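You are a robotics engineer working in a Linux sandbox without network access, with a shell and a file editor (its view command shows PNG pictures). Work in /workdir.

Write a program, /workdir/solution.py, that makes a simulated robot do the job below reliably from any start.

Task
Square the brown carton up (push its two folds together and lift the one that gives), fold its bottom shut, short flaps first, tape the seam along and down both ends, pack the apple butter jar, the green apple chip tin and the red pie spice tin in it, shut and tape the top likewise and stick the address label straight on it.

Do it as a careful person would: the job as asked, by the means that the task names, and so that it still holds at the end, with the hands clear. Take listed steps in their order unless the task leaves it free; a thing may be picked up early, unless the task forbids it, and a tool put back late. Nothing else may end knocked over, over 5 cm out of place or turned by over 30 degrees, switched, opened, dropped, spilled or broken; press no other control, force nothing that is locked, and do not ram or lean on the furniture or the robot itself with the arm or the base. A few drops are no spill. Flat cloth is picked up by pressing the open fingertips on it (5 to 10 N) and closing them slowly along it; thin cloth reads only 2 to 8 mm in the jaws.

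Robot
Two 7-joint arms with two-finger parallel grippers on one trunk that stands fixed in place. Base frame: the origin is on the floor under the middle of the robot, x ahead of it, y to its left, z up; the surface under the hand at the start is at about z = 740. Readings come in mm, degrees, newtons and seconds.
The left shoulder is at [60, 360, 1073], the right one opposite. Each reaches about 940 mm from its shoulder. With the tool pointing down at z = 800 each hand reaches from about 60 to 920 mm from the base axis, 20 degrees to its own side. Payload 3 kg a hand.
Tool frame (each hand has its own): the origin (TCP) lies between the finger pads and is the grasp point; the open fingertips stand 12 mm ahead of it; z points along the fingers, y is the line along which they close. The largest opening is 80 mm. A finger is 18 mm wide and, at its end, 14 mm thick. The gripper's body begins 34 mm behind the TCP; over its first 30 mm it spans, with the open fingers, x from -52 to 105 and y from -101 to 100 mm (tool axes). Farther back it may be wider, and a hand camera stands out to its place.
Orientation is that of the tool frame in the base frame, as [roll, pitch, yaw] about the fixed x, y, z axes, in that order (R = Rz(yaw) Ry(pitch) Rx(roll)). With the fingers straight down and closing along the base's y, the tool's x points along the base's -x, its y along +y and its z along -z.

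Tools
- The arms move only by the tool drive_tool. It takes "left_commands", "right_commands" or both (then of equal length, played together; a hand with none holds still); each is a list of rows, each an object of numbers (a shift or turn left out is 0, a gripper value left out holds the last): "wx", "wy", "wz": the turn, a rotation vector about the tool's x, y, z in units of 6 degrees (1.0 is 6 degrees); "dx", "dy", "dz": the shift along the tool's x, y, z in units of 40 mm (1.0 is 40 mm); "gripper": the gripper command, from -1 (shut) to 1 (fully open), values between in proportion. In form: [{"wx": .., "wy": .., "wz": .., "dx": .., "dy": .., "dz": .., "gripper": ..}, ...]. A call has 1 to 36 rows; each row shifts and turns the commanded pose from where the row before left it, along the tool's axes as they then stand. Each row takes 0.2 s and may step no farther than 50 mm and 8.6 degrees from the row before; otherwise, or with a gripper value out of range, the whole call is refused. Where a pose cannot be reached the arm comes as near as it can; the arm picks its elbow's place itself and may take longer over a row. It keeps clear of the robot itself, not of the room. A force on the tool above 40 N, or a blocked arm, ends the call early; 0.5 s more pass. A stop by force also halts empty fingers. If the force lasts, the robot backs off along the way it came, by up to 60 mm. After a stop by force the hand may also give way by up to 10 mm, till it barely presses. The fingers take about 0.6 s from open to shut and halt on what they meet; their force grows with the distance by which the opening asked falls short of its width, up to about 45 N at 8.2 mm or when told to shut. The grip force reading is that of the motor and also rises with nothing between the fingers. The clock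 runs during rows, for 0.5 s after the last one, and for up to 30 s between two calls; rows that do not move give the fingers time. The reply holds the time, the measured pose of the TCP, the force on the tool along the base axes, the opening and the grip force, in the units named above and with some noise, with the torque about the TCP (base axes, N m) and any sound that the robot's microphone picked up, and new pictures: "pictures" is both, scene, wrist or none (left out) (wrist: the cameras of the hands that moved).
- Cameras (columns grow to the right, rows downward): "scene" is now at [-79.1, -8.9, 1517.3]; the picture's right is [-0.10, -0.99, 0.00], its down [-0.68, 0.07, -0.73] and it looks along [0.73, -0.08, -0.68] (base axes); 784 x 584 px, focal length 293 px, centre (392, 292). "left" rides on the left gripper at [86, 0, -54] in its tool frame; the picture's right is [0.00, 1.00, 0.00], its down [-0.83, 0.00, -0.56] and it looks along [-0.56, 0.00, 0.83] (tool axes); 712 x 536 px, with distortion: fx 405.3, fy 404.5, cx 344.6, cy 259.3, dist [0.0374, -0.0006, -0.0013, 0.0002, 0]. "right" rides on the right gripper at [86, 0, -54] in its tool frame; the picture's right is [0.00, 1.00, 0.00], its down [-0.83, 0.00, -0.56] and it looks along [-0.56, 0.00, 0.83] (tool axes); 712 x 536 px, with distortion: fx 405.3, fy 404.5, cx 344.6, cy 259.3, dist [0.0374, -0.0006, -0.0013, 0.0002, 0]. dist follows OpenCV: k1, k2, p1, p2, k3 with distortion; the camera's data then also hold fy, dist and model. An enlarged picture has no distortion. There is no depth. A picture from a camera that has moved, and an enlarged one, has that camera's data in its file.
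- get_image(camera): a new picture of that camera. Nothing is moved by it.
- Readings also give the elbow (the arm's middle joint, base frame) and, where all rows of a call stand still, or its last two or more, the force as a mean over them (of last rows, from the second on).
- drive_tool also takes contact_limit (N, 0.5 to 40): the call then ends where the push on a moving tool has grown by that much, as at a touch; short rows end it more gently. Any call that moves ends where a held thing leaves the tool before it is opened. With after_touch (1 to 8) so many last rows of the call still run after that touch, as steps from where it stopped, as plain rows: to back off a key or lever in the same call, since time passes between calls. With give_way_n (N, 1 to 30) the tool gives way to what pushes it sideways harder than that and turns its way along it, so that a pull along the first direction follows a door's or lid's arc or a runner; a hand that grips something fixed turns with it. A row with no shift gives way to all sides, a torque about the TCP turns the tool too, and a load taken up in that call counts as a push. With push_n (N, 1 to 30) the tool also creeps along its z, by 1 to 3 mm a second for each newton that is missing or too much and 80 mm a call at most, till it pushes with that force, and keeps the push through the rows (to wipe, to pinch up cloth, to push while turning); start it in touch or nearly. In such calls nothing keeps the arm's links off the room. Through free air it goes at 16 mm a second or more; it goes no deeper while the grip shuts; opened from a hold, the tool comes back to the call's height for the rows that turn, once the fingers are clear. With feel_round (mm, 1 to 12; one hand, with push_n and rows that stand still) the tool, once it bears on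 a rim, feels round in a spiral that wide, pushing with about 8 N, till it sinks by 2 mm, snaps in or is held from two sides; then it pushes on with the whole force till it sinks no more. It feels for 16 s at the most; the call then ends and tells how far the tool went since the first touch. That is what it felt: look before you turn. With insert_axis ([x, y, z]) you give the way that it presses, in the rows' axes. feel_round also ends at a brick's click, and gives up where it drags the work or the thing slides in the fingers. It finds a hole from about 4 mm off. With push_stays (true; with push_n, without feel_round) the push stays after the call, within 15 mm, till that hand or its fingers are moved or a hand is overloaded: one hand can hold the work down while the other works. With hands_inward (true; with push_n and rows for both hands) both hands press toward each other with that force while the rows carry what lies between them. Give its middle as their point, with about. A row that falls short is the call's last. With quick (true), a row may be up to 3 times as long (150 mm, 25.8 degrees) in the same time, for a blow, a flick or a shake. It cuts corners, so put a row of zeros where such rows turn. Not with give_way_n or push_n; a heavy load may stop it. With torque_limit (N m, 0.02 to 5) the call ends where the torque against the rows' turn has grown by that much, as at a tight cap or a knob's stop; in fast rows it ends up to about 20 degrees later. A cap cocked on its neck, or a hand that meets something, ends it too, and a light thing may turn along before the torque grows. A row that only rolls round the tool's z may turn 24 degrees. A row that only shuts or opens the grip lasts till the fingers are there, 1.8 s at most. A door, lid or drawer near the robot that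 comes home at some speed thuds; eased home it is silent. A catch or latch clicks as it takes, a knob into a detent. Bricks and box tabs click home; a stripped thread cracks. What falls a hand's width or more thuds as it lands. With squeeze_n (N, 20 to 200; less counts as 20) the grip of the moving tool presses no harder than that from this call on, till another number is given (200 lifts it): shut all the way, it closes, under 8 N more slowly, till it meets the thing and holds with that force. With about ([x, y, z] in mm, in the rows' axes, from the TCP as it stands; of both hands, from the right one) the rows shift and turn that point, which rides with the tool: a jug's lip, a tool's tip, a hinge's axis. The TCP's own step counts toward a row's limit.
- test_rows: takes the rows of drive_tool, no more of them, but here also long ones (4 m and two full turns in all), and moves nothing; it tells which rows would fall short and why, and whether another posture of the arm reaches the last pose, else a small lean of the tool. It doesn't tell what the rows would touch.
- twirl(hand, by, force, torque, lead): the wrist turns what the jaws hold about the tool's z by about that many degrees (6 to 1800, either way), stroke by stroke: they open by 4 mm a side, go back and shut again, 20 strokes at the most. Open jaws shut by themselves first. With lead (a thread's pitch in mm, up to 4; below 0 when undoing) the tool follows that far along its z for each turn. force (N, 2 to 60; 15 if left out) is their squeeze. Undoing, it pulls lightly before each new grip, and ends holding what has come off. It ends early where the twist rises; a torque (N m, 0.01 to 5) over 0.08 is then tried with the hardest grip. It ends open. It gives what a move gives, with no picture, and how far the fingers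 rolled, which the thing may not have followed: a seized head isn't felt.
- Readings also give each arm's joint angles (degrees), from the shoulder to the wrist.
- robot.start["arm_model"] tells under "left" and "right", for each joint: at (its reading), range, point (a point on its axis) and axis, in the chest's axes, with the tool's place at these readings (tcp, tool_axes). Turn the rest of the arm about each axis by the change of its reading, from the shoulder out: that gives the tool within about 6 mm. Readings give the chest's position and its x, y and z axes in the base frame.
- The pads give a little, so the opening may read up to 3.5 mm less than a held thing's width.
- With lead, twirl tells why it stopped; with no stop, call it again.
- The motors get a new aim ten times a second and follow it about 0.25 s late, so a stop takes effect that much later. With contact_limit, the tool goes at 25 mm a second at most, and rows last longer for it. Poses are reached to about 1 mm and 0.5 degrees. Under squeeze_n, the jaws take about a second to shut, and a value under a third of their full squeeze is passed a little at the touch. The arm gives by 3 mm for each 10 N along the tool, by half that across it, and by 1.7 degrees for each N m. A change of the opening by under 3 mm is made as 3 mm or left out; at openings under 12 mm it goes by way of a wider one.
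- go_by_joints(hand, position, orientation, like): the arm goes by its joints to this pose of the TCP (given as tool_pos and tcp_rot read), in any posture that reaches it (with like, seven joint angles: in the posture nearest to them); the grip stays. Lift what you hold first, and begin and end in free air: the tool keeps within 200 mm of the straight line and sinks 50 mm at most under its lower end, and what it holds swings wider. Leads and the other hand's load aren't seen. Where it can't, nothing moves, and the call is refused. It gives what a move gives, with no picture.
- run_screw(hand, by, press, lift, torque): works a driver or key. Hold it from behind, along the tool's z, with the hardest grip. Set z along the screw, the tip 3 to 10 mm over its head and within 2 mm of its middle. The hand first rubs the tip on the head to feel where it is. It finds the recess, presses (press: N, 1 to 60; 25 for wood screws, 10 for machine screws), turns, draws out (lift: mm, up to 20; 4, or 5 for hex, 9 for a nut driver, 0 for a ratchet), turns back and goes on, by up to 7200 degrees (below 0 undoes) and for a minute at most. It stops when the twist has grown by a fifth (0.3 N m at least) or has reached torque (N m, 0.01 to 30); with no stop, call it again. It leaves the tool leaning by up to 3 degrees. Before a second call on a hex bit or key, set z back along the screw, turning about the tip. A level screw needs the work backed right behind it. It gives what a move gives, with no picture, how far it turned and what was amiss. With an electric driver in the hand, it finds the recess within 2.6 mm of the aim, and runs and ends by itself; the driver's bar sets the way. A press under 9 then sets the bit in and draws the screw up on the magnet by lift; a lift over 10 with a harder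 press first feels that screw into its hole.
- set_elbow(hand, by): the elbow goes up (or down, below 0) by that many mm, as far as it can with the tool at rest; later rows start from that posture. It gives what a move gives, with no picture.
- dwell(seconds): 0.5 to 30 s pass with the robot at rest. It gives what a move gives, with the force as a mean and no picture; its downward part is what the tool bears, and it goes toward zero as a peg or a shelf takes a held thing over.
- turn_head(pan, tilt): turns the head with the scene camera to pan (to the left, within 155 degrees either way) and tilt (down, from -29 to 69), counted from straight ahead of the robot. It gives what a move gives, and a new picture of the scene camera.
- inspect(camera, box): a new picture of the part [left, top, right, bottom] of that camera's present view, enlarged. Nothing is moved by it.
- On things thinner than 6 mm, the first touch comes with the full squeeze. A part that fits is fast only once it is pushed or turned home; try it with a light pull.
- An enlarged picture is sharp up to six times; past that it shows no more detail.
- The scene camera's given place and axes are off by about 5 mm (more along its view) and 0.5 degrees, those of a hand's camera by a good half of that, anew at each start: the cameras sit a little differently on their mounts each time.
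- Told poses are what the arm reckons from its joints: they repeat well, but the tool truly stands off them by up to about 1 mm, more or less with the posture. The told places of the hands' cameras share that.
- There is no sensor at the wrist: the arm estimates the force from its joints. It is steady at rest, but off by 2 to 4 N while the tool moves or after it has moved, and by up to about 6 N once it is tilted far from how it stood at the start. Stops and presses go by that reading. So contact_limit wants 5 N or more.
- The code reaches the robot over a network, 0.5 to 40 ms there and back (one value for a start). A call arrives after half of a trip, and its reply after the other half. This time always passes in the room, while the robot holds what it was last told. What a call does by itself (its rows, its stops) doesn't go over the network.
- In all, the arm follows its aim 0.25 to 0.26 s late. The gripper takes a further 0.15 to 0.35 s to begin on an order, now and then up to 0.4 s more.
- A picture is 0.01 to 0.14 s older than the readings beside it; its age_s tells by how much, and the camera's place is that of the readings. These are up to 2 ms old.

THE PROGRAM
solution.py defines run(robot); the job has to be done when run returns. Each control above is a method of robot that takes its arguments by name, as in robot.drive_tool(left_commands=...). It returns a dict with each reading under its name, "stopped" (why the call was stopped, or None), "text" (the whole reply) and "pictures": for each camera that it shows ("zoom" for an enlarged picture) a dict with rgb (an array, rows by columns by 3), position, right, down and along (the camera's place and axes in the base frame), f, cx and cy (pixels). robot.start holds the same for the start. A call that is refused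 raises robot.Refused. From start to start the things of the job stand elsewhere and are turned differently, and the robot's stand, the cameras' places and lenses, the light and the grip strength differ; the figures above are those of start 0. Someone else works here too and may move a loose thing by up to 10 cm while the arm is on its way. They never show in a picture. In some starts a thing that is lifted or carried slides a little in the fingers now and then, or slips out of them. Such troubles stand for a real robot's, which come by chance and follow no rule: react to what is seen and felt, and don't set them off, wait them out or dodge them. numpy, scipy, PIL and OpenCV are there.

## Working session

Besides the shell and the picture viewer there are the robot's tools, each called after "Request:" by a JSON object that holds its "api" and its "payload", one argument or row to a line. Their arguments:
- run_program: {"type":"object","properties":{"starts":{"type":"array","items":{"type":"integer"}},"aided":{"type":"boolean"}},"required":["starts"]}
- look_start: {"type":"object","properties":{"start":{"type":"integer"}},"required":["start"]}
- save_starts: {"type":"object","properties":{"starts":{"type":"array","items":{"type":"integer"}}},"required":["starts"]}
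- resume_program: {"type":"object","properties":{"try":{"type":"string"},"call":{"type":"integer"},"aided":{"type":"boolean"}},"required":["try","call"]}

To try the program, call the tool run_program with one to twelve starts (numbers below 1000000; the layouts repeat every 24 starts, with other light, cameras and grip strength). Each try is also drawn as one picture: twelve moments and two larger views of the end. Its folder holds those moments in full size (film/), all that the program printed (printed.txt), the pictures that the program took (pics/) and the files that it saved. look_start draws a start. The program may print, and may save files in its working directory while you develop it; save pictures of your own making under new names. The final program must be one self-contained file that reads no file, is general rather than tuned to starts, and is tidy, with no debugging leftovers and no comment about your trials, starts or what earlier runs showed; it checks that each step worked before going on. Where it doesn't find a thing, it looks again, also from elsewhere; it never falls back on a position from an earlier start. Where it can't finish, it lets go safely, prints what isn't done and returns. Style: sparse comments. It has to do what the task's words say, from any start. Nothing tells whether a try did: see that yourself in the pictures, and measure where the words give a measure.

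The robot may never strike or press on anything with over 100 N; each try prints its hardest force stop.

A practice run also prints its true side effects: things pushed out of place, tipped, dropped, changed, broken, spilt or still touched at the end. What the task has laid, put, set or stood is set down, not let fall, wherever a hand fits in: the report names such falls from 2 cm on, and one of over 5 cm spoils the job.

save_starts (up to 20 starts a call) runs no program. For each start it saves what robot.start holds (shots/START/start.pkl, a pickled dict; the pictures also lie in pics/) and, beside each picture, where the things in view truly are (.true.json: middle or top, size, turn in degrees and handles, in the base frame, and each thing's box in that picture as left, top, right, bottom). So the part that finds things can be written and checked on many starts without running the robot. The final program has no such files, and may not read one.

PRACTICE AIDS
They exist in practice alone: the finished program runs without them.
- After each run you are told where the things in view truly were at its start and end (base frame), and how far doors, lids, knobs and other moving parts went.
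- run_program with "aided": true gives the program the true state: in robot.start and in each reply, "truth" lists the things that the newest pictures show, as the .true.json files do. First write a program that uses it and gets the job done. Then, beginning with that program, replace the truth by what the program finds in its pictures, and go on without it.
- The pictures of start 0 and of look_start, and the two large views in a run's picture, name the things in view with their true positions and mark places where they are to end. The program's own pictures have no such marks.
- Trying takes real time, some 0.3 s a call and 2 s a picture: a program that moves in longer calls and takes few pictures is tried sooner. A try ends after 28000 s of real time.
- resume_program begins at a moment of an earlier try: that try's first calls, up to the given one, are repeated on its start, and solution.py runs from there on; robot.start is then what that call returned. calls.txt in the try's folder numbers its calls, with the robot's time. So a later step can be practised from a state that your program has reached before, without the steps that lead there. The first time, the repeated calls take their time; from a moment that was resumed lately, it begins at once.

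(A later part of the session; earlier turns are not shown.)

Request:
{"api": "run_program", "payload": {
  "starts": [190,191,192,193,194,195,196,197,198,199,200,201],
  "aided": false
}}

```text
start 190: the program ran to its end; ended at 1000 s after 447 calls; force stops 0; side effects: none; picture: runs/103_start190/film.png
truly, at the start (base frame, mm): brown carton middle [587.0, 181.0, 742.0], turned -88.0 degrees; apple butter jar middle [789.0, 324.0, 773.0], turned 128.0 degrees; brown carton inside top [543.0, 180.0, 813.0], turned -88.0 degrees; green apple chip tin middle [836.0, 224.0, 775.0], turned 150.0 degrees; red pie spice tin middle [604.0, 394.0, 767.0], turned 114.0 degrees; address label middle [720.0, -197.0, 815.0], turned -84.0 degrees; brown carton left bottom flap middle [504.0, 208.0, 748.0], turned to 0.0 degrees (shut 90.0, open 0.0); brown carton left wall middle [586.0, 211.0, 748.0], turned to 2.0 degrees (shut 90.0, open 0.0); brown carton right bottom flap middle [511.0, 8.0, 744.0], turned to -0.0 degrees (shut 90.0, open 0.0); brown carton right wall middle [594.0, 11.0, 744.0], turned to 2.0 degrees (shut 90.0, open 0.0); brown carton back bottom flap middle [506.0, 38.0, 751.0], turned to 0.0 degrees (shut 90.0, open 0.0); brown carton back wall middle [592.0, 41.0, 751.0], turned to 178.0 degrees (shut 90.0, open 0.0); brown carton front bottom flap middle [501.0, 178.0, 742.0], turned to 0.0 degrees (shut 90.0, open 0.0); label feeder middle [746.0, -194.0, 777.0], turned -84.0 degrees; brown carton right top flap middle [676.0, 14.0, 744.0], turned to -0.0 degrees (shut 90.0, open 0.0); brown carton left top flap middle [669.0, 214.0, 748.0], turned to 0.0 degrees (shut 90.0, open 0.0)
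truly, at the end (base frame, mm): brown carton middle [607.0, -53.0, 792.0], turned -180.0 degrees; address label middle [603.0, -9.0, 845.0], turned -90.0 degrees; red tape gun middle [694.0, -430.0, 769.0], turned 13.0 degrees
truly, parts that move: brown carton left bottom flap turns from 90 (shut) to 0 (open) degrees: 0 at the start, 0 to 112.7 on the way, 89.7 at the end; brown carton left wall turns from 90 (shut) to 0 (open) degrees: 2 at the start, 2 to 135 on the way, 89.9 at the end; brown carton right bottom flap turns from 90 (shut) to 0 (open) degrees: -0 at the start, -0 to 112.7 on the way, 89.7 at the end; brown carton right wall turns from 90 (shut) to 0 (open) degrees: 2 at the start, 2 to 135 on the way, 89.9 at the end; brown carton back bottom flap turns from 90 (shut) to 0 (open) degrees: 0 at the start, -15 to 90.3 on the way, 90 at the end; brown carton back wall turns from 90 (shut) to 0 (open) degrees: 178 at the start, 45 to 178 on the way, 90.1 at the end; brown carton front bottom flap turns from 90 (shut) to 0 (open) degrees: 0 at the start, -0.2 to 90.3 on the way, 90 at the end; brown carton right top flap turns from 90 (shut) to 0 (open) degrees: -0 at the start, -0.8 to 106.7 on the way, 89.9 at the end
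The carton is packed, taped and labelled.

start 191: the program ran to its end; ended at 1052 s after 474 calls; force stops 0; side effects: none; picture: runs/103_start191/film.png
truly, at the start (base frame, mm): brown carton middle [709.0, 43.0, 742.0], turned -78.0 degrees; apple butter jar middle [865.0, 303.0, 773.0], turned 65.0 degrees; brown carton inside top [666.0, 34.0, 813.0], turned -78.0 degrees; green apple chip tin middle [765.0, 343.0, 775.0], turned -168.0 degrees; red pie spice tin middle [555.0, 189.0, 767.0], turned -149.0 degrees; address label middle [632.0, -300.0, 815.0], turned -89.0 degrees; brown carton back bottom flap middle [654.0, -112.0, 751.0], turned to 0.0 degrees (shut 90.0, open 0.0); label feeder middle [658.0, -300.0, 777.0], turned -89.0 degrees; brown carton back wall middle [739.0, -93.0, 751.0], turned to 178.0 degrees (shut 90.0, open 0.0); brown carton front bottom flap middle [625.0, 25.0, 742.0], turned to 0.0 degrees (shut 90.0, open 0.0); brown carton left bottom flap middle [622.0, 55.0, 748.0], turned to 0.0 degrees (shut 90.0, open 0.0); brown carton back top flap middle [823.0, -75.0, 751.0], turned to 0.0 degrees (shut 90.0, open 0.0); brown carton left wall middle [703.0, 73.0, 748.0], turned to 2.0 degrees (shut 90.0, open 0.0); brown carton front top flap middle [794.0, 62.0, 742.0], turned to 0.0 degrees (shut 90.0, open 0.0); brown carton left top flap middle [783.0, 90.0, 748.0], turned to 0.0 degrees (shut 90.0, open 0.0)
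truly, at the end (base frame, mm): brown carton middle [609.0, -54.0, 792.0], turned -179.0 degrees; address label middle [606.0, -11.0, 845.0], turned -89.0 degrees; label feeder middle [658.0, -300.0, 777.0], turned -89.0 degrees; red tape gun middle [770.0, -472.0, 769.0], turned 7.0 degrees
truly, parts that move: brown carton back bottom flap turns from 90 (shut) to 0 (open) degrees: 0 at the start, -14.8 to 90.3 on the way, 90 at the end; brown carton back wall turns from 90 (shut) to 0 (open) degrees: 178 at the start, 45 to 178 on the way, 90.1 at the end; brown carton front bottom flap turns from 90 (shut) to 0 (open) degrees: 0 at the start, -0.3 to 90.3 on the way, 90 at the end; brown carton left bottom flap turns from 90 (shut) to 0 (open) degrees: 0 at the start, 0 to 110.4 on the way, 89.7 at the end; brown carton back top flap turns from 90 (shut) to 0 (open) degrees: 0 at the start, -97.3 to 90.1 on the way, 90.1 at the end; brown carton left wall turns from 90 (shut) to 0 (open) degrees: 2 at the start, 2 to 135 on the way, 89.9 at the end; brown carton front top flap turns from 90 (shut) to 0 (open) degrees: 0 at the start, -97.6 to 90.1 on the way, 90.1 at the end; brown carton left top flap turns from 90 (shut) to 0 (open) degrees: 0 at the start, -8.8 to 107.1 on the way, 89.7 at the end
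Trying again: stopped in row 7 (right hand): the held thing left the tool; the commanded pose is now the measured one
The carton is packed, taped and labelled.

start 192: the program ran to its end; ended at 1086 s after 515 calls; force stops 0; side effects: none; picture: runs/103_start192/film.png
truly, at the start (base frame, mm): brown carton middle [646.0, -33.0, 742.0], turned -85.0 degrees; apple butter jar middle [726.0, 272.0, 773.0], turned 1.0 degrees; brown carton inside top [601.0, -38.0, 813.0], turned -85.0 degrees; green apple chip tin middle [732.0, 158.0, 775.0], turned -71.0 degrees; red pie spice tin middle [810.0, 46.0, 767.0], turned 113.0 degrees; address label middle [626.0, -371.0, 815.0], turned -71.0 degrees; brown carton left bottom flap middle [561.0, -11.0, 748.0], turned to 0.0 degrees (shut 90.0, open 0.0); label feeder middle [650.0, -362.0, 777.0], turned -71.0 degrees; brown carton back bottom flap middle [573.0, -181.0, 751.0], turned to 0.0 degrees (shut 90.0, open 0.0); brown carton left wall middle [643.0, -3.0, 748.0], turned to 2.0 degrees (shut 90.0, open 0.0); brown carton front bottom flap middle [560.0, -42.0, 742.0], turned to 0.0 degrees (shut 90.0, open 0.0); brown carton back wall middle [659.0, -173.0, 751.0], turned to 178.0 degrees (shut 90.0, open 0.0); brown carton left top flap middle [725.0, 5.0, 748.0], turned to 0.0 degrees (shut 90.0, open 0.0); brown carton front top flap middle [731.0, -25.0, 742.0], turned to 0.0 degrees (shut 90.0, open 0.0); brown carton back top flap middle [745.0, -164.0, 751.0], turned to 0.0 degrees (shut 90.0, open 0.0)
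truly, at the end (base frame, mm): brown carton middle [611.0, -61.0, 792.0], turned -179.0 degrees; address label middle [611.0, -18.0, 845.0], turned -89.0 degrees; label feeder middle [650.0, -362.0, 777.0], turned -71.0 degrees; red tape gun middle [753.0, -256.0, 767.0], turned 150.0 degrees
truly, parts that move: brown carton left bottom flap turns from 90 (shut) to 0 (open) degrees: 0 at the start, 0 to 112.6 on the way, 89.7 at the end; brown carton back bottom flap turns from 90 (shut) to 0 (open) degrees: 0 at the start, -10.7 to 90.2 on the way, 90 at the end; brown carton left wall turns from 90 (shut) to 0 (open) degrees: 2 at the start, 2 to 135 on the way, 89.9 at the end; brown carton front bottom flap turns from 90 (shut) to 0 (open) degrees: 0 at the start, -0.1 to 90.3 on the way, 90 at the end; brown carton back wall turns from 90 (shut) to 0 (open) degrees: 178 at the start, 45 to 178 on the way, 90.1 at the end; brown carton left top flap turns from 90 (shut) to 0 (open) degrees: 0 at the start, -6.2 to 106.6 on the way, 89.9 at the end; brown carton front top flap turns from 90 (shut) to 0 (open) degrees: 0 at the start, -97.6 to 90.3 on the way, 90.3 at the end; brown carton back top flap turns from 90 (shut) to 0 (open) degrees: 0 at the start, -96.8 to 90.3 on the way, 90.3 at the end
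Trying again: the green apple chip tin is not where it was
Trying again: stopped in row 20 (left hand): the held thing left the tool; the commanded pose is now the measured one
Trying again: stopped in row 12 (right hand): the held thing left the tool; the commanded pose is now the measured one
Trying again: it is not clear how the tape gun lies
Trying again: it is not clear how the tape gun lies
Stopped: it is not clear how the tape gun lies. Not done: putting the tape gun back.

start 193: the program ran to its end; ended at 1039 s after 462 calls; force stops 0; side effects: none; picture: runs/103_start193/film.png
truly, at the start (base frame, mm): brown carton middle [730.0, -40.0, 742.0], turned -90.0 degrees; apple butter jar middle [653.0, 194.0, 773.0], turned -56.0 degrees; brown carton inside top [685.0, -40.0, 813.0], turned -90.0 degrees; green apple chip tin middle [687.0, 276.0, 775.0], turned 80.0 degrees; red pie spice tin middle [719.0, 100.0, 767.0], turned -21.0 degrees; address label middle [650.0, -390.0, 815.0], turned -90.0 degrees; brown carton back bottom flap middle [644.0, -180.0, 751.0], turned to 0.0 degrees (shut 90.0, open 0.0); brown carton right bottom flap middle [648.0, -210.0, 744.0], turned to -0.0 degrees (shut 90.0, open 0.0); label feeder middle [676.0, -390.0, 777.0], turned -90.0 degrees; brown carton back wall middle [730.0, -180.0, 751.0], turned to 178.0 degrees (shut 90.0, open 0.0); brown carton front bottom flap middle [644.0, -40.0, 742.0], turned to 0.0 degrees (shut 90.0, open 0.0); brown carton left bottom flap middle [648.0, -10.0, 748.0], turned to 0.0 degrees (shut 90.0, open 0.0); brown carton left wall middle [730.0, -10.0, 748.0], turned to 2.0 degrees (shut 90.0, open 0.0); brown carton back top flap middle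 [816.0, -180.0, 751.0], turned to 0.0 degrees (shut 90.0, open 0.0); brown carton front top flap middle [816.0, -40.0, 742.0], turned to 0.0 degrees (shut 90.0, open 0.0)
truly, at the end (base frame, mm): brown carton middle [640.0, -88.0, 792.0], turned 178.0 degrees; address label middle [639.0, -42.0, 845.0], turned -92.0 degrees; label feeder middle [676.0, -390.0, 777.0], turned -90.0 degrees
truly, parts that move: brown carton back bottom flap turns from 90 (shut) to 0 (open) degrees: 0 at the start, -13 to 90.3 on the way, 90 at the end; brown carton right bottom flap turns from 90 (shut) to 0 (open) degrees: -0 at the start, -0 to 112.8 on the way, 89.7 at the end; brown carton back wall turns from 90 (shut) to 0 (open) degrees: 178 at the start, 45 to 178 on the way, 90.1 at the end; brown carton front bottom flap turns from 90 (shut) to 0 (open) degrees: 0 at the start, -0.2 to 90.3 on the way, 90 at the end; brown carton left bottom flap turns from 90 (shut) to 0 (open) degrees: 0 at the start, 0 to 111.2 on the way, 89.7 at the end; brown carton left wall turns from 90 (shut) to 0 (open) degrees: 2 at the start, 2 to 135 on the way, 89.9 at the end; brown carton back top flap turns from 90 (shut) to 0 (open) degrees: 0 at the start, -95.2 to 90.1 on the way, 90 at the end; brown carton front top flap turns from 90 (shut) to 0 (open) degrees: 0 at the start, -96.9 to 90.1 on the way, 90 at the end
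The carton is packed, taped and labelled.

start 194: the program ran to its end; ended at 1070 s after 497 calls; force stops 0; side effects: none; picture: runs/103_start194/film.png
truly, at the start (base frame, mm): brown carton middle [658.0, 50.0, 742.0], turned -65.0 degrees; apple butter jar middle [588.0, 221.0, 773.0], turned -140.0 degrees; brown carton inside top [618.0, 32.0, 813.0], turned -65.0 degrees; green apple chip tin middle [638.0, 328.0, 775.0], turned 119.0 degrees; red pie spice tin middle [732.0, 236.0, 767.0], turned 157.0 degrees; address label middle [673.0, -275.0, 815.0], turned -77.0 degrees; label feeder middle [698.0, -269.0, 777.0], turned -77.0 degrees; brown carton back bottom flap middle [638.0, -113.0, 751.0], turned to 0.0 degrees (shut 90.0, open 0.0); brown carton back wall middle [716.0, -77.0, 751.0], turned to 178.0 degrees (shut 90.0, open 0.0); brown carton front bottom flap middle [580.0, 15.0, 742.0], turned to 0.0 degrees (shut 90.0, open 0.0); brown carton left bottom flap middle [571.0, 44.0, 748.0], turned to 0.0 degrees (shut 90.0, open 0.0); brown carton back top flap middle [795.0, -41.0, 751.0], turned to 0.0 degrees (shut 90.0, open 0.0); brown carton left wall middle [646.0, 78.0, 748.0], turned to 2.0 degrees (shut 90.0, open 0.0); brown carton left top flap middle [721.0, 112.0, 748.0], turned to 0.0 degrees (shut 90.0, open 0.0); red tape gun middle [783.0, -416.0, 769.0], turned -2.0 degrees; brown carton front top flap middle [737.0, 86.0, 742.0], turned to 0.0 degrees (shut 90.0, open 0.0)
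truly, at the end (base frame, mm): brown carton middle [608.0, -64.0, 792.0], turned -179.0 degrees; address label middle [610.0, -19.0, 845.0], turned -90.0 degrees; label feeder middle [698.0, -269.0, 777.0], turned -77.0 degrees
truly, parts that move: brown carton back bottom flap turns from 90 (shut) to 0 (open) degrees: 0 at the start, -16.3 to 90.3 on the way, 90 at the end; brown carton back wall turns from 90 (shut) to 0 (open) degrees: 178 at the start, 45 to 178 on the way, 90.1 at the end; brown carton front bottom flap turns from 90 (shut) to 0 (open) degrees: 0 at the start, 0 to 90.3 on the way, 90 at the end; brown carton left bottom flap turns from 90 (shut) to 0 (open) degrees: 0 at the start, 0 to 111.6 on the way, 89.7 at the end; brown carton back top flap turns from 90 (shut) to 0 (open) degrees: 0 at the start, -95.8 to 90.2 on the way, 90.2 at the end; brown carton left wall turns from 90 (shut) to 0 (open) degrees: 2 at the start, 2 to 135 on the way, 89.9 at the end; brown carton left top flap turns from 90 (shut) to 0 (open) degrees: 0 at the start, -9.7 to 107.3 on the way, 89.8 at the end; brown carton front top flap turns from 90 (shut) to 0 (open) degrees: 0 at the start, -99.2 to 90.2 on the way, 90.2 at the end
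Trying again: the apple butter jar is not where it was
Trying again: stopped in row 7 (left hand): the held thing left the tool; the commanded pose is now the measured one
The carton is packed, taped and labelled.

start 195: the program ran to its end; ended at 1033 s after 467 calls; force stops 0; side effects: none; picture: runs/103_start195/film.png
truly, at the start (base frame, mm): brown carton middle [680.0, 110.0, 742.0], turned -90.0 degrees; apple butter jar middle [656.0, 328.0, 773.0], turned -22.0 degrees; brown carton inside top [635.0, 110.0, 813.0], turned -90.0 degrees; green apple chip tin middle [789.0, 412.0, 775.0], turned -95.0 degrees; red pie spice tin middle [800.0, 318.0, 767.0], turned -48.0 degrees; address label middle [600.0, -240.0, 815.0], turned -90.0 degrees; label feeder middle [626.0, -240.0, 777.0], turned -90.0 degrees; brown carton right bottom flap middle [598.0, -60.0, 744.0], turned to -0.0 degrees (shut 90.0, open 0.0); brown carton right wall middle [680.0, -60.0, 744.0], turned to 2.0 degrees (shut 90.0, open 0.0); brown carton back bottom flap middle [594.0, -30.0, 751.0], turned to 0.0 degrees (shut 90.0, open 0.0); brown carton back wall middle [680.0, -30.0, 751.0], turned to 178.0 degrees (shut 90.0, open 0.0); brown carton right top flap middle [762.0, -60.0, 744.0], turned to -0.0 degrees (shut 90.0, open 0.0); brown carton back top flap middle [766.0, -30.0, 751.0], turned to 0.0 degrees (shut 90.0, open 0.0); red tape gun middle [729.0, -376.0, 769.0], turned 10.0 degrees; brown carton front bottom flap middle [594.0, 110.0, 742.0], turned to 0.0 degrees (shut 90.0, open 0.0); brown carton left bottom flap middle [598.0, 140.0, 748.0], turned to 0.0 degrees (shut 90.0, open 0.0)
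truly, at the end (base frame, mm): brown carton middle [609.0, -58.0, 792.0], turned -179.0 degrees; address label middle [605.0, -15.0, 845.0], turned -89.0 degrees; label feeder middle [626.0, -240.0, 777.0], turned -90.0 degrees; red tape gun middle [729.0, -391.0, 769.0], turned 10.0 degrees
truly, parts that move: brown carton right bottom flap turns from 90 (shut) to 0 (open) degrees: -0 at the start, -0 to 112.3 on the way, 89.7 at the end; brown carton right wall turns from 90 (shut) to 0 (open) degrees: 2 at the start, 2 to 135 on the way, 89.9 at the end; brown carton back bottom flap turns from 90 (shut) to 0 (open) degrees: 0 at the start, -10.8 to 90.3 on the way, 90 at the end; brown carton back wall turns from 90 (shut) to 0 (open) degrees: 178 at the start, 45 to 178 on the way, 90.1 at the end; brown carton right top flap turns from 90 (shut) to 0 (open) degrees: -0 at the start, -1.5 to 106.7 on the way, 89.9 at the end; brown carton back top flap turns from 90 (shut) to 0 (open) degrees: 0 at the start, -98 to 90.3 on the way, 90.2 at the end; brown carton front bottom flap turns from 90 (shut) to 0 (open) degrees: 0 at the start, 0 to 90.3 on the way, 90 at the end; brown carton left bottom flap turns from 90 (shut) to 0 (open) degrees: 0 at the start, 0 to 111 on the way, 89.7 at the end
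The carton is packed, taped and labelled.

start 196: the program ran to its end; ended at 1028 s after 462 calls; force stops 0; side effects: none; picture: runs/103_start196/film.png
truly, at the start (base frame, mm): brown carton middle [699.0, -9.0, 742.0], turned -98.0 degrees; apple butter jar middle [664.0, 163.0, 773.0], turned 157.0 degrees; brown carton inside top [655.0, -3.0, 813.0], turned -98.0 degrees; green apple chip tin middle [726.0, 317.0, 775.0], turned 114.0 degrees; red pie spice tin middle [747.0, 179.0, 767.0], turned -142.0 degrees; address label middle [646.0, -312.0, 815.0], turned -94.0 degrees; brown carton back bottom flap middle [594.0, -136.0, 751.0], turned to 0.0 degrees (shut 90.0, open 0.0); brown carton back wall middle [680.0, -148.0, 751.0], turned to 178.0 degrees (shut 90.0, open 0.0); label feeder middle [672.0, -314.0, 777.0], turned -94.0 degrees; brown carton back top flap middle [765.0, -160.0, 751.0], turned to 0.0 degrees (shut 90.0, open 0.0); brown carton front bottom flap middle [614.0, 2.0, 742.0], turned to 0.0 degrees (shut 90.0, open 0.0); brown carton left bottom flap middle [622.0, 32.0, 748.0], turned to 0.0 degrees (shut 90.0, open 0.0); brown carton left wall middle [703.0, 20.0, 748.0], turned to 2.0 degrees (shut 90.0, open 0.0); brown carton front top flap middle [785.0, -21.0, 742.0], turned to 0.0 degrees (shut 90.0, open 0.0); brown carton left top flap middle [785.0, 9.0, 748.0], turned to 0.0 degrees (shut 90.0, open 0.0)
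truly, at the end (base frame, mm): brown carton middle [641.0, -85.0, 792.0], turned 177.0 degrees; address label middle [643.0, -42.0, 845.0], turned -93.0 degrees; label feeder middle [672.0, -314.0, 777.0], turned -94.0 degrees
truly, parts that move: brown carton back bottom flap turns from 90 (shut) to 0 (open) degrees: 0 at the start, -11 to 90.3 on the way, 90 at the end; brown carton back wall turns from 90 (shut) to 0 (open) degrees: 178 at the start, 45 to 178 on the way, 90.1 at the end; brown carton back top flap turns from 90 (shut) to 0 (open) degrees: 0 at the start, -97.4 to 90.2 on the way, 90.1 at the end; brown carton front bottom flap turns from 90 (shut) to 0 (open) degrees: 0 at the start, 0 to 90.3 on the way, 90 at the end; brown carton left bottom flap turns from 90 (shut) to 0 (open) degrees: 0 at the start, 0 to 110.6 on the way, 89.7 at the end; brown carton left wall turns from 90 (shut) to 0 (open) degrees: 2 at the start, 2 to 135 on the way, 89.9 at the end; brown carton front top flap turns from 90 (shut) to 0 (open) degrees: 0 at the start, -95.6 to 90.3 on the way, 90.2 at the end; brown carton left top flap turns from 90 (shut) to 0 (open) degrees: 0 at the start, -5.8 to 104.4 on the way, 89.9 at the end
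Trying again: the green apple chip tin is not where it was
Trying again: the robot refused a move (it found no way there; nothing moved)
The carton is packed, taped and labelled.

start 197: the program ran to its end; ended at 1073 s after 487 calls; force stops 0; side effects: none; picture: runs/103_start197/film.png
truly, at the start (base frame, mm): apple butter jar middle [683.0, 303.0, 773.0], turned 45.0 degrees; brown carton inside top [772.0, 41.0, 813.0], turned 172.0 degrees; green apple chip tin middle [787.0, 392.0, 775.0], turned -169.0 degrees; red pie spice tin middle [829.0, 176.0, 767.0], turned 45.0 degrees; address label middle [600.0, -240.0, 815.0], turned -90.0 degrees; brown carton right top flap middle [586.0, -62.0, 744.0], turned to -0.0 degrees (shut 90.0, open 0.0); brown carton back top flap middle [616.0, -70.0, 751.0], turned to 0.0 degrees (shut 90.0, open 0.0); label feeder middle [626.0, -240.0, 777.0], turned -90.0 degrees; brown carton right wall middle [597.0, 20.0, 744.0], turned to 2.0 degrees (shut 90.0, open 0.0); brown carton back wall middle [627.0, 16.0, 751.0], turned to 178.0 degrees (shut 90.0, open 0.0); brown carton right bottom flap middle [608.0, 101.0, 744.0], turned to -0.0 degrees (shut 90.0, open 0.0); brown carton back bottom flap middle [639.0, 101.0, 751.0], turned to 0.0 degrees (shut 90.0, open 0.0); brown carton front top flap middle [754.0, -89.0, 742.0], turned to 0.0 degrees (shut 90.0, open 0.0); brown carton left top flap middle [785.0, -89.0, 748.0], turned to 0.0 degrees (shut 90.0, open 0.0); brown carton left wall middle [796.0, -7.0, 748.0], turned to 2.0 degrees (shut 90.0, open 0.0); brown carton front bottom flap middle [777.0, 82.0, 742.0], turned to 0.0 degrees (shut 90.0, open 0.0)
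truly, at the end (base frame, mm): brown carton middle [609.0, -59.0, 792.0], turned -179.0 degrees; address label middle [606.0, -16.0, 845.0], turned -89.0 degrees; label feeder middle [626.0, -240.0, 777.0], turned -90.0 degrees; red tape gun middle [727.0, -389.0, 769.0], turned 10.0 degrees
truly, parts that move: brown carton right top flap turns from 90 (shut) to 0 (open) degrees: -0 at the start, -1.2 to 106.8 on the way, 89.7 at the end; brown carton back top flap turns from 90 (shut) to 0 (open) degrees: 0 at the start, -97.1 to 90.1 on the way, 90 at the end; brown carton right wall turns from 90 (shut) to 0 (open) degrees: 2 at the start, 2 to 91.8 on the way, 89.8 at the end; brown carton back wall turns from 90 (shut) to 0 (open) degrees: 178 at the start, 45 to 178 on the way, 90.2 at the end; brown carton right bottom flap turns from 90 (shut) to 0 (open) degrees: -0 at the start, -0 to 111 on the way, 89.7 at the end; brown carton back bottom flap turns from 90 (shut) to 0 (open) degrees: 0 at the start, -14.9 to 90.1 on the way, 90 at the end; brown carton front top flap turns from 90 (shut) to 0 (open) degrees: 0 at the start, -97.3 to 90.1 on the way, 90 at the end; brown carton left top flap turns from 90 (shut) to 0 (open) degrees: 0 at the start, -8.7 to 106.1 on the way, 89.7 at the end
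The carton is packed, taped and labelled.

start 198: the program ran to its end; ended at 1001 s after 445 calls; force stops 0; side effects: none; picture: runs/103_start198/film.png
truly, at the start (base frame, mm): brown carton middle [648.0, 80.0, 742.0], turned -72.0 degrees; apple butter jar middle [591.0, 297.0, 773.0], turned 178.0 degrees; brown carton inside top [606.0, 66.0, 813.0], turned -72.0 degrees; green apple chip tin middle [807.0, 351.0, 775.0], turned -105.0 degrees; red pie spice tin middle [728.0, 383.0, 767.0], turned 83.0 degrees; address label middle [542.0, -258.0, 815.0], turned -107.0 degrees; brown carton back bottom flap middle [609.0, -80.0, 751.0], turned to 0.0 degrees (shut 90.0, open 0.0); label feeder middle [566.0, -266.0, 777.0], turned -107.0 degrees; brown carton front bottom flap middle [566.0, 53.0, 742.0], turned to 0.0 degrees (shut 90.0, open 0.0); brown carton left bottom flap middle [560.0, 83.0, 748.0], turned to 0.0 degrees (shut 90.0, open 0.0); brown carton back wall middle [691.0, -53.0, 751.0], turned to 178.0 degrees (shut 90.0, open 0.0); brown carton left wall middle [639.0, 108.0, 748.0], turned to 2.0 degrees (shut 90.0, open 0.0); brown carton back top flap middle [774.0, -26.0, 751.0], turned to 0.0 degrees (shut 90.0, open 0.0); brown carton front top flap middle [730.0, 107.0, 742.0], turned to 0.0 degrees (shut 90.0, open 0.0); brown carton left top flap middle [717.0, 134.0, 748.0], turned to 0.0 degrees (shut 90.0, open 0.0)
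truly, at the end (base frame, mm): brown carton middle [604.0, -57.0, 792.0], turned -177.0 degrees; address label middle [600.0, -12.0, 845.0], turned -87.0 degrees; label feeder middle [566.0, -266.0, 777.0], turned -107.0 degrees; red tape gun middle [720.0, -438.0, 769.0], turned -12.0 degrees
truly, parts that move: brown carton back bottom flap turns from 90 (shut) to 0 (open) degrees: 0 at the start, -15.5 to 90.3 on the way, 90 at the end; brown carton front bottom flap turns from 90 (shut) to 0 (open) degrees: 0 at the start, 0 to 90.3 on the way, 90 at the end; brown carton left bottom flap turns from 90 (shut) to 0 (open) degrees: 0 at the start, 0 to 110.9 on the way, 89.7 at the end; brown carton back wall turns from 90 (shut) to 0 (open) degrees: 178 at the start, 45 to 178 on the way, 90.1 at the end; brown carton left wall turns from 90 (shut) to 0 (open) degrees: 2 at the start, 2 to 135 on the way, 89.9 at the end; brown carton back top flap turns from 90 (shut) to 0 (open) degrees: 0 at the start, -97.2 to 90.3 on the way, 90.3 at the end; brown carton front top flap turns from 90 (shut) to 0 (open) degrees: 0 at the start, -97.7 to 90.3 on the way, 90.3 at the end; brown carton left top flap turns from 90 (shut) to 0 (open) degrees: 0 at the start, -10.7 to 108.4 on the way, 89.9 at the end
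The carton is packed, taped and labelled.

start 199: the program ran to its end; ended at 578 s after 279 calls; force stops 0; side effects: none; picture: runs/103_start199/film.png
truly, at the start (base frame, mm): brown carton middle [697.0, 163.0, 742.0], turned -79.0 degrees; apple butter jar middle [721.0, 321.0, 773.0], turned -121.0 degrees; brown carton inside top [653.0, 155.0, 813.0], turned -79.0 degrees; green apple chip tin middle [851.0, 395.0, 775.0], turned -156.0 degrees; red pie spice tin middle [554.0, 312.0, 767.0], turned -173.0 degrees; address label middle [579.0, -167.0, 815.0], turned -87.0 degrees; label feeder middle [605.0, -166.0, 777.0], turned -87.0 degrees; brown carton back bottom flap middle [638.0, 10.0, 751.0], turned to 0.0 degrees (shut 90.0, open 0.0); brown carton right bottom flap middle [647.0, -19.0, 744.0], turned to -0.0 degrees (shut 90.0, open 0.0); brown carton front bottom flap middle [612.0, 147.0, 742.0], turned to 0.0 degrees (shut 90.0, open 0.0); brown carton left bottom flap middle [611.0, 178.0, 748.0], turned to 0.0 degrees (shut 90.0, open 0.0); brown carton back wall middle [723.0, 26.0, 751.0], turned to 178.0 degrees (shut 90.0, open 0.0); brown carton left wall middle [692.0, 193.0, 748.0], turned to 2.0 degrees (shut 90.0, open 0.0); brown carton back top flap middle [808.0, 42.0, 751.0], turned to 0.0 degrees (shut 90.0, open 0.0); brown carton left top flap middle [773.0, 208.0, 748.0], turned to 0.0 degrees (shut 90.0, open 0.0)
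truly, at the end (base frame, mm): brown carton middle [616.0, -42.0, 861.0], turned 0.0 degrees; apple butter jar middle [659.0, 538.0, 773.0], turned -121.0 degrees; brown carton inside top [615.0, 30.0, 906.0], turned 0.0 degrees; green apple chip tin middle [558.0, 538.0, 775.0], turned -155.0 degrees; red pie spice tin middle [557.0, 639.0, 767.0], turned 128.0 degrees; address label middle [579.0, -167.0, 815.0], turned -87.0 degrees; red tape gun middle [707.0, -371.0, 767.0], turned 39.0 degrees; label feeder middle [605.0, -166.0, 777.0], turned -87.0 degrees; brown carton back wall middle [615.0, 101.0, 861.0], turned to 90.1 degrees (shut 90.0, open 0.0); brown carton back bottom flap middle [615.0, 66.0, 912.0], turned to 90.2 degrees (shut 90.0, open 0.0)
truly, parts that move: brown carton back bottom flap turns from 90 (shut) to 0 (open) degrees: 0 at the start, -10 to 90.3 on the way, 90.2 at the end; brown carton right bottom flap turns from 90 (shut) to 0 (open) degrees: -0 at the start, -0 to 111.2 on the way, 89.9 at the end; brown carton front bottom flap turns from 90 (shut) to 0 (open) degrees: 0 at the start, -0.2 to 90.3 on the way, 90.3 at the end; brown carton left bottom flap turns from 90 (shut) to 0 (open) degrees: 0 at the start, 0 to 112.5 on the way, 89.9 at the end; brown carton back wall turns from 90 (shut) to 0 (open) degrees: 178 at the start, 45 to 178 on the way, 90.1 at the end; brown carton left wall turns from 90 (shut) to 0 (open) degrees: 2 at the start, 2 to 135 on the way, 89.9 at the end; brown carton back top flap turns from 90 (shut) to 0 (open) degrees: 0 at the start, -0.3 to 6.4 on the way, -0.3 at the end; brown carton left top flap turns from 90 (shut) to 0 (open) degrees: 0 at the start, 0 to 0 on the way, 0 at the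 end
Trying again: the tape does not run along the seam and down both ends
Trying again: stopped in row 4 (right hand): the held thing left the tool; the commanded pose is now the measured one
Trying again: it is not clear how the tape gun lies
Trying again: it is not clear how the tape gun lies
Stopped: it is not clear how the tape gun lies. Not done: taping the bottom, turning the carton over, spreading the top flaps, packing the apple butter jar, packing the green apple chip tin, packing the red pie spice tin, raising the top flaps, folding the top shut, taping the top, sticking the label on, pressing the label down, putting the tape gun back.

start 200: the program ran to its end; ended at 1094 s after 492 calls; force stops 0; side effects: none; picture: runs/103_start200/film.png
truly, at the start (base frame, mm): brown carton middle [676.0, 35.0, 742.0], turned -95.0 degrees; apple butter jar middle [713.0, 202.0, 773.0], turned -156.0 degrees; brown carton inside top [631.0, 38.0, 813.0], turned -95.0 degrees; green apple chip tin middle [920.0, 117.0, 775.0], turned 140.0 degrees; red pie spice tin middle [721.0, 314.0, 767.0], turned 102.0 degrees; address label middle [704.0, -290.0, 815.0], turned -91.0 degrees; brown carton back wall middle [664.0, -105.0, 751.0], turned to 178.0 degrees (shut 90.0, open 0.0); brown carton back bottom flap middle [578.0, -97.0, 751.0], turned to 0.0 degrees (shut 90.0, open 0.0); brown carton back top flap middle [750.0, -112.0, 751.0], turned to 0.0 degrees (shut 90.0, open 0.0); label feeder middle [730.0, -290.0, 777.0], turned -91.0 degrees; brown carton front bottom flap middle [590.0, 42.0, 742.0], turned to 0.0 degrees (shut 90.0, open 0.0); brown carton left wall middle [678.0, 65.0, 748.0], turned to 2.0 degrees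 (shut 90.0, open 0.0); brown carton left bottom flap middle [596.0, 72.0, 748.0], turned to 0.0 degrees (shut 90.0, open 0.0); brown carton front top flap middle [762.0, 27.0, 742.0], turned to 0.0 degrees (shut 90.0, open 0.0); brown carton left top flap middle [760.0, 57.0, 748.0], turned to 0.0 degrees (shut 90.0, open 0.0)
truly, at the end (base frame, mm): brown carton middle [651.0, -75.0, 792.0], turned -179.0 degrees; address label middle [647.0, -30.0, 845.0], turned -89.0 degrees; label feeder middle [730.0, -290.0, 777.0], turned -91.0 degrees
truly, parts that move: brown carton back wall turns from 90 (shut) to 0 (open) degrees: 178 at the start, 45 to 178 on the way, 90.1 at the end; brown carton back bottom flap turns from 90 (shut) to 0 (open) degrees: 0 at the start, -9.9 to 90.3 on the way, 90 at the end; brown carton back top flap turns from 90 (shut) to 0 (open) degrees: 0 at the start, -96.7 to 90.3 on the way, 90.3 at the end; brown carton front bottom flap turns from 90 (shut) to 0 (open) degrees: 0 at the start, -0.1 to 90.3 on the way, 90 at the end; brown carton left wall turns from 90 (shut) to 0 (open) degrees: 2 at the start, 2 to 135 on the way, 89.9 at the end; brown carton left bottom flap turns from 90 (shut) to 0 (open) degrees: 0 at the start, 0 to 110.7 on the way, 89.7 at the end; brown carton front top flap turns from 90 (shut) to 0 (open) degrees: 0 at the start, -96.7 to 90.3 on the way, 90.3 at the end; brown carton left top flap turns from 90 (shut) to 0 (open) degrees: 0 at the start, -5.3 to 107.9 on the way, 89.9 at the end
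Trying again: the red pie spice tin is not where it was
Trying again: stopped in row 10 (right hand): the held thing left the tool; the commanded pose is now the measured one
The carton is packed, taped and labelled.

start 201: the program ran to its end; ended at 1018 s after 471 calls; force stops 0; side effects: none; picture: runs/103_start201/film.png
truly, at the start (base frame, mm): brown carton middle [608.0, 5.0, 742.0], turned -96.0 degrees; apple butter jar middle [306.0, -37.0, 773.0], turned 36.0 degrees; brown carton inside top [564.0, 9.0, 813.0], turned -96.0 degrees; green apple chip tin middle [480.0, 324.0, 775.0], turned -75.0 degrees; red pie spice tin middle [359.0, 152.0, 767.0], turned -9.0 degrees; address label middle [331.0, -328.0, 815.0], turned -113.0 degrees; brown carton back wall middle [594.0, -134.0, 751.0], turned to 178.0 degrees (shut 90.0, open 0.0); brown carton back top flap middle [680.0, -143.0, 751.0], turned to 0.0 degrees (shut 90.0, open 0.0); brown carton back bottom flap middle [508.0, -126.0, 751.0], turned to 0.0 degrees (shut 90.0, open 0.0); label feeder middle [355.0, -338.0, 777.0], turned -113.0 degrees; leaflet middle [837.0, -36.0, 873.0], turned -95.0 degrees; brown carton front top flap middle [694.0, -4.0, 742.0], turned to 0.0 degrees (shut 90.0, open 0.0); brown carton front bottom flap middle [522.0, 14.0, 742.0], turned to 0.0 degrees (shut 90.0, open 0.0); brown carton left wall middle [611.0, 35.0, 748.0], turned to 2.0 degrees (shut 90.0, open 0.0); brown carton left top flap middle [693.0, 26.0, 748.0], turned to 0.0 degrees (shut 90.0, open 0.0); brown carton left bottom flap middle [529.0, 43.0, 748.0], turned to 0.0 degrees (shut 90.0, open 0.0)
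truly, at the end (base frame, mm): brown carton middle [538.0, 11.0, 792.0], turned -170.0 degrees; address label middle [528.0, 53.0, 845.0], turned -80.0 degrees; label feeder middle [355.0, -338.0, 777.0], turned -113.0 degrees; red tape gun middle [543.0, -534.0, 769.0], turned 3.0 degrees; brown carton back top flap middle [519.0, 117.0, 843.0], turned to 90.3 degrees (shut 90.0, open 0.0); brown carton back wall middle [512.0, 153.0, 792.0], turned to 90.1 degrees (shut 90.0, open 0.0); brown carton right top flap middle [460.0, 70.0, 839.0], turned to 89.9 degrees (shut 90.0, open 0.0); brown carton left top flap middle [590.0, 93.0, 839.0], turned to 89.9 degrees (shut 90.0, open 0.0)
truly, parts that move: brown carton back wall turns from 90 (shut) to 0 (open) degrees: 178 at the start, 45 to 178 on the way, 90.1 at the end; brown carton back top flap turns from 90 (shut) to 0 (open) degrees: 0 at the start, -96.4 to 90.3 on the way, 90.3 at the end; brown carton back bottom flap turns from 90 (shut) to 0 (open) degrees: 0 at the start, -10.8 to 90.3 on the way, 90 at the end; brown carton front top flap turns from 90 (shut) to 0 (open) degrees: 0 at the start, -98.2 to 90.3 on the way, 90.3 at the end; brown carton front bottom flap turns from 90 (shut) to 0 (open) degrees: 0 at the start, -0.1 to 90.3 on the way, 90 at the end; brown carton left wall turns from 90 (shut) to 0 (open) degrees: 2 at the start, 2 to 135 on the way, 89.9 at the end; brown carton left top flap turns from 90 (shut) to 0 (open) degrees: 0 at the start, -4.9 to 108.6 on the way, 89.9 at the end; brown carton left bottom flap turns from 90 (shut) to 0 (open) degrees: 0 at the start, 0 to 111.4 on the way, 89.7 at the end
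The carton is packed, taped and labelled.
```

```bash
cd /workdir && cp -r src bak/src_103 && cp solution.py bak/solution_103.py && ls runs/103_start192/pics/*.png | tail -22 && ls runs/103_start199/pics/*.png | tail -34 && cat t20.py && tail -60 runs/103_start199/calls.txt | cut -c1-200
```

```text
runs/103_start192/pics/529_zoom.png
runs/103_start192/pics/530_zoom.png
runs/103_start192/pics/532_right.png
runs/103_start192/pics/534_right.png
runs/103_start192/pics/536_zoom.png
runs/103_start192/pics/537_zoom.png
runs/103_start192/pics/539_right.png
runs/103_start192/pics/541_right.png
runs/103_start192/pics/543_right.png
runs/103_start192/pics/545_zoom.png
runs/103_start192/pics/546_zoom.png
runs/103_start192/pics/548_right.png
runs/103_start192/pics/550_right.png
runs/103_start192/pics/553_zoom.png
runs/103_start192/pics/554_zoom.png
runs/103_start192/pics/556_right.png
runs/103_start192/pics/558_right.png
runs/103_start192/pics/560_right.png
runs/103_start192/pics/562_zoom.png
runs/103_start192/pics/563_zoom.png
runs/103_start192/pics/565_right.png
runs/103_start192/pics/567_right.png
runs/103_start199/pics/241_left.png
runs/103_start199/pics/246_zoom.png
runs/103_start199/pics/248_left.png
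runs/103_start199/pics/250_zoom.png
runs/103_start199/pics/252_right.png
runs/103_start199/pics/267_zoom.png
runs/103_start199/pics/269_left.png
runs/103_start199/pics/272_zoom.png
runs/103_start199/pics/273_zoom.png
runs/103_start199/pics/275_right.png
runs/103_start199/pics/277_right.png
runs/103_start199/pics/279_right.png
runs/103_start199/pics/281_zoom.png
runs/103_start199/pics/282_zoom.png
runs/103_start199/pics/284_right.png
runs/103_start199/pics/286_right.png
runs/103_start199/pics/288_zoom.png
runs/103_start199/pics/289_zoom.png
runs/103_start199/pics/291_right.png
runs/103_start199/pics/294_right.png
runs/103_start199/pics/296_right.png
runs/103_start199/pics/298_zoom.png
runs/103_start199/pics/299_zoom.png
runs/103_start199/pics/301_right.png
runs/103_start199/pics/303_right.png
runs/103_start199/pics/305_zoom.png
runs/103_start199/pics/306_zoom.png
runs/103_start199/pics/308_right.png
runs/103_start199/pics/310_right.png
runs/103_start199/pics/312_right.png
runs/103_start199/pics/314_zoom.png
runs/103_start199/pics/315_zoom.png
runs/103_start199/pics/318_right.png
runs/103_start199/pics/320_right.png
import sys,cv2,numpy as np
from PIL import Image
run=sys.argv[1]; names=sys.argv[2:]
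ims=[]
for n in names:
    im=Image.open(f'runs/{run}/pics/{n}.png').convert('RGB')
    w=620; im=im.resize((w,int(im.height*w/im.width)))
    c=Image.new('RGB',(w,480)); c.paste(im,(0,0)); a=np.array(c)
    cv2.putText(a,n,(5,20),0,0.6,(255,255,0),2); ims.append(a)
while len(ims)%3: ims.append(np.zeros_like(ims[0]))
Image.fromarray(np.vstack([np.hstack(ims[i:i+3]) for i in range(0,len(ims),3)])).save('v/a.png')
220 495.1 s drive_tool
221 496.8 s drive_tool
222 498.6 s drive_tool
223 502.7 s drive_tool
224 504.5 s drive_tool
225 505.4 s drive_tool
226 508.0 s drive_tool
227 509.6 s go_by_joints
228 509.6 s inspect
229 512.9 s drive_tool
230 512.9 s get_image
231 516.2 s drive_tool
232 516.2 s inspect
233 516.4 s inspect
234 518.3 s drive_tool
235 518.3 s get_image
236 520.8 s drive_tool
237 520.8 s get_image
238 523.3 s drive_tool
239 523.4 s get_image
240 526.7 s drive_tool
241 526.7 s inspect
242 527.0 s inspect
243 529.5 s drive_tool
244 529.5 s get_image
245 532.8 s drive_tool
246 532.8 s get_image
247 535.6 s drive_tool
248 539.2 s inspect
249 539.4 s inspect
250 541.3 s drive_tool
251 541.3 s get_image
252 543.8 s drive_tool
253 543.8 s get_image
254 546.3 s drive_tool
255 546.4 s get_image
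256 549.7 s drive_tool
257 549.7 s inspect
258 550.0 s inspect
259 551.7 s drive_tool
260 551.7 s get_image
261 554.3 s drive_tool
262 554.3 s get_image
263 557.1 s drive_tool
264 560.6 s inspect
265 560.8 s inspect
266 562.6 s drive_tool
267 562.7 s get_image
268 565.2 s drive_tool
269 565.2 s get_image
270 567.7 s drive_tool
271 567.7 s get_image
272 571.0 s drive_tool
273 571.0 s inspect
274 571.3 s inspect
275 573.0 s drive_tool
276 573.0 s get_image
277 575.6 s drive_tool
278 575.6 s get_image
279 578.4 s drive_tool
```

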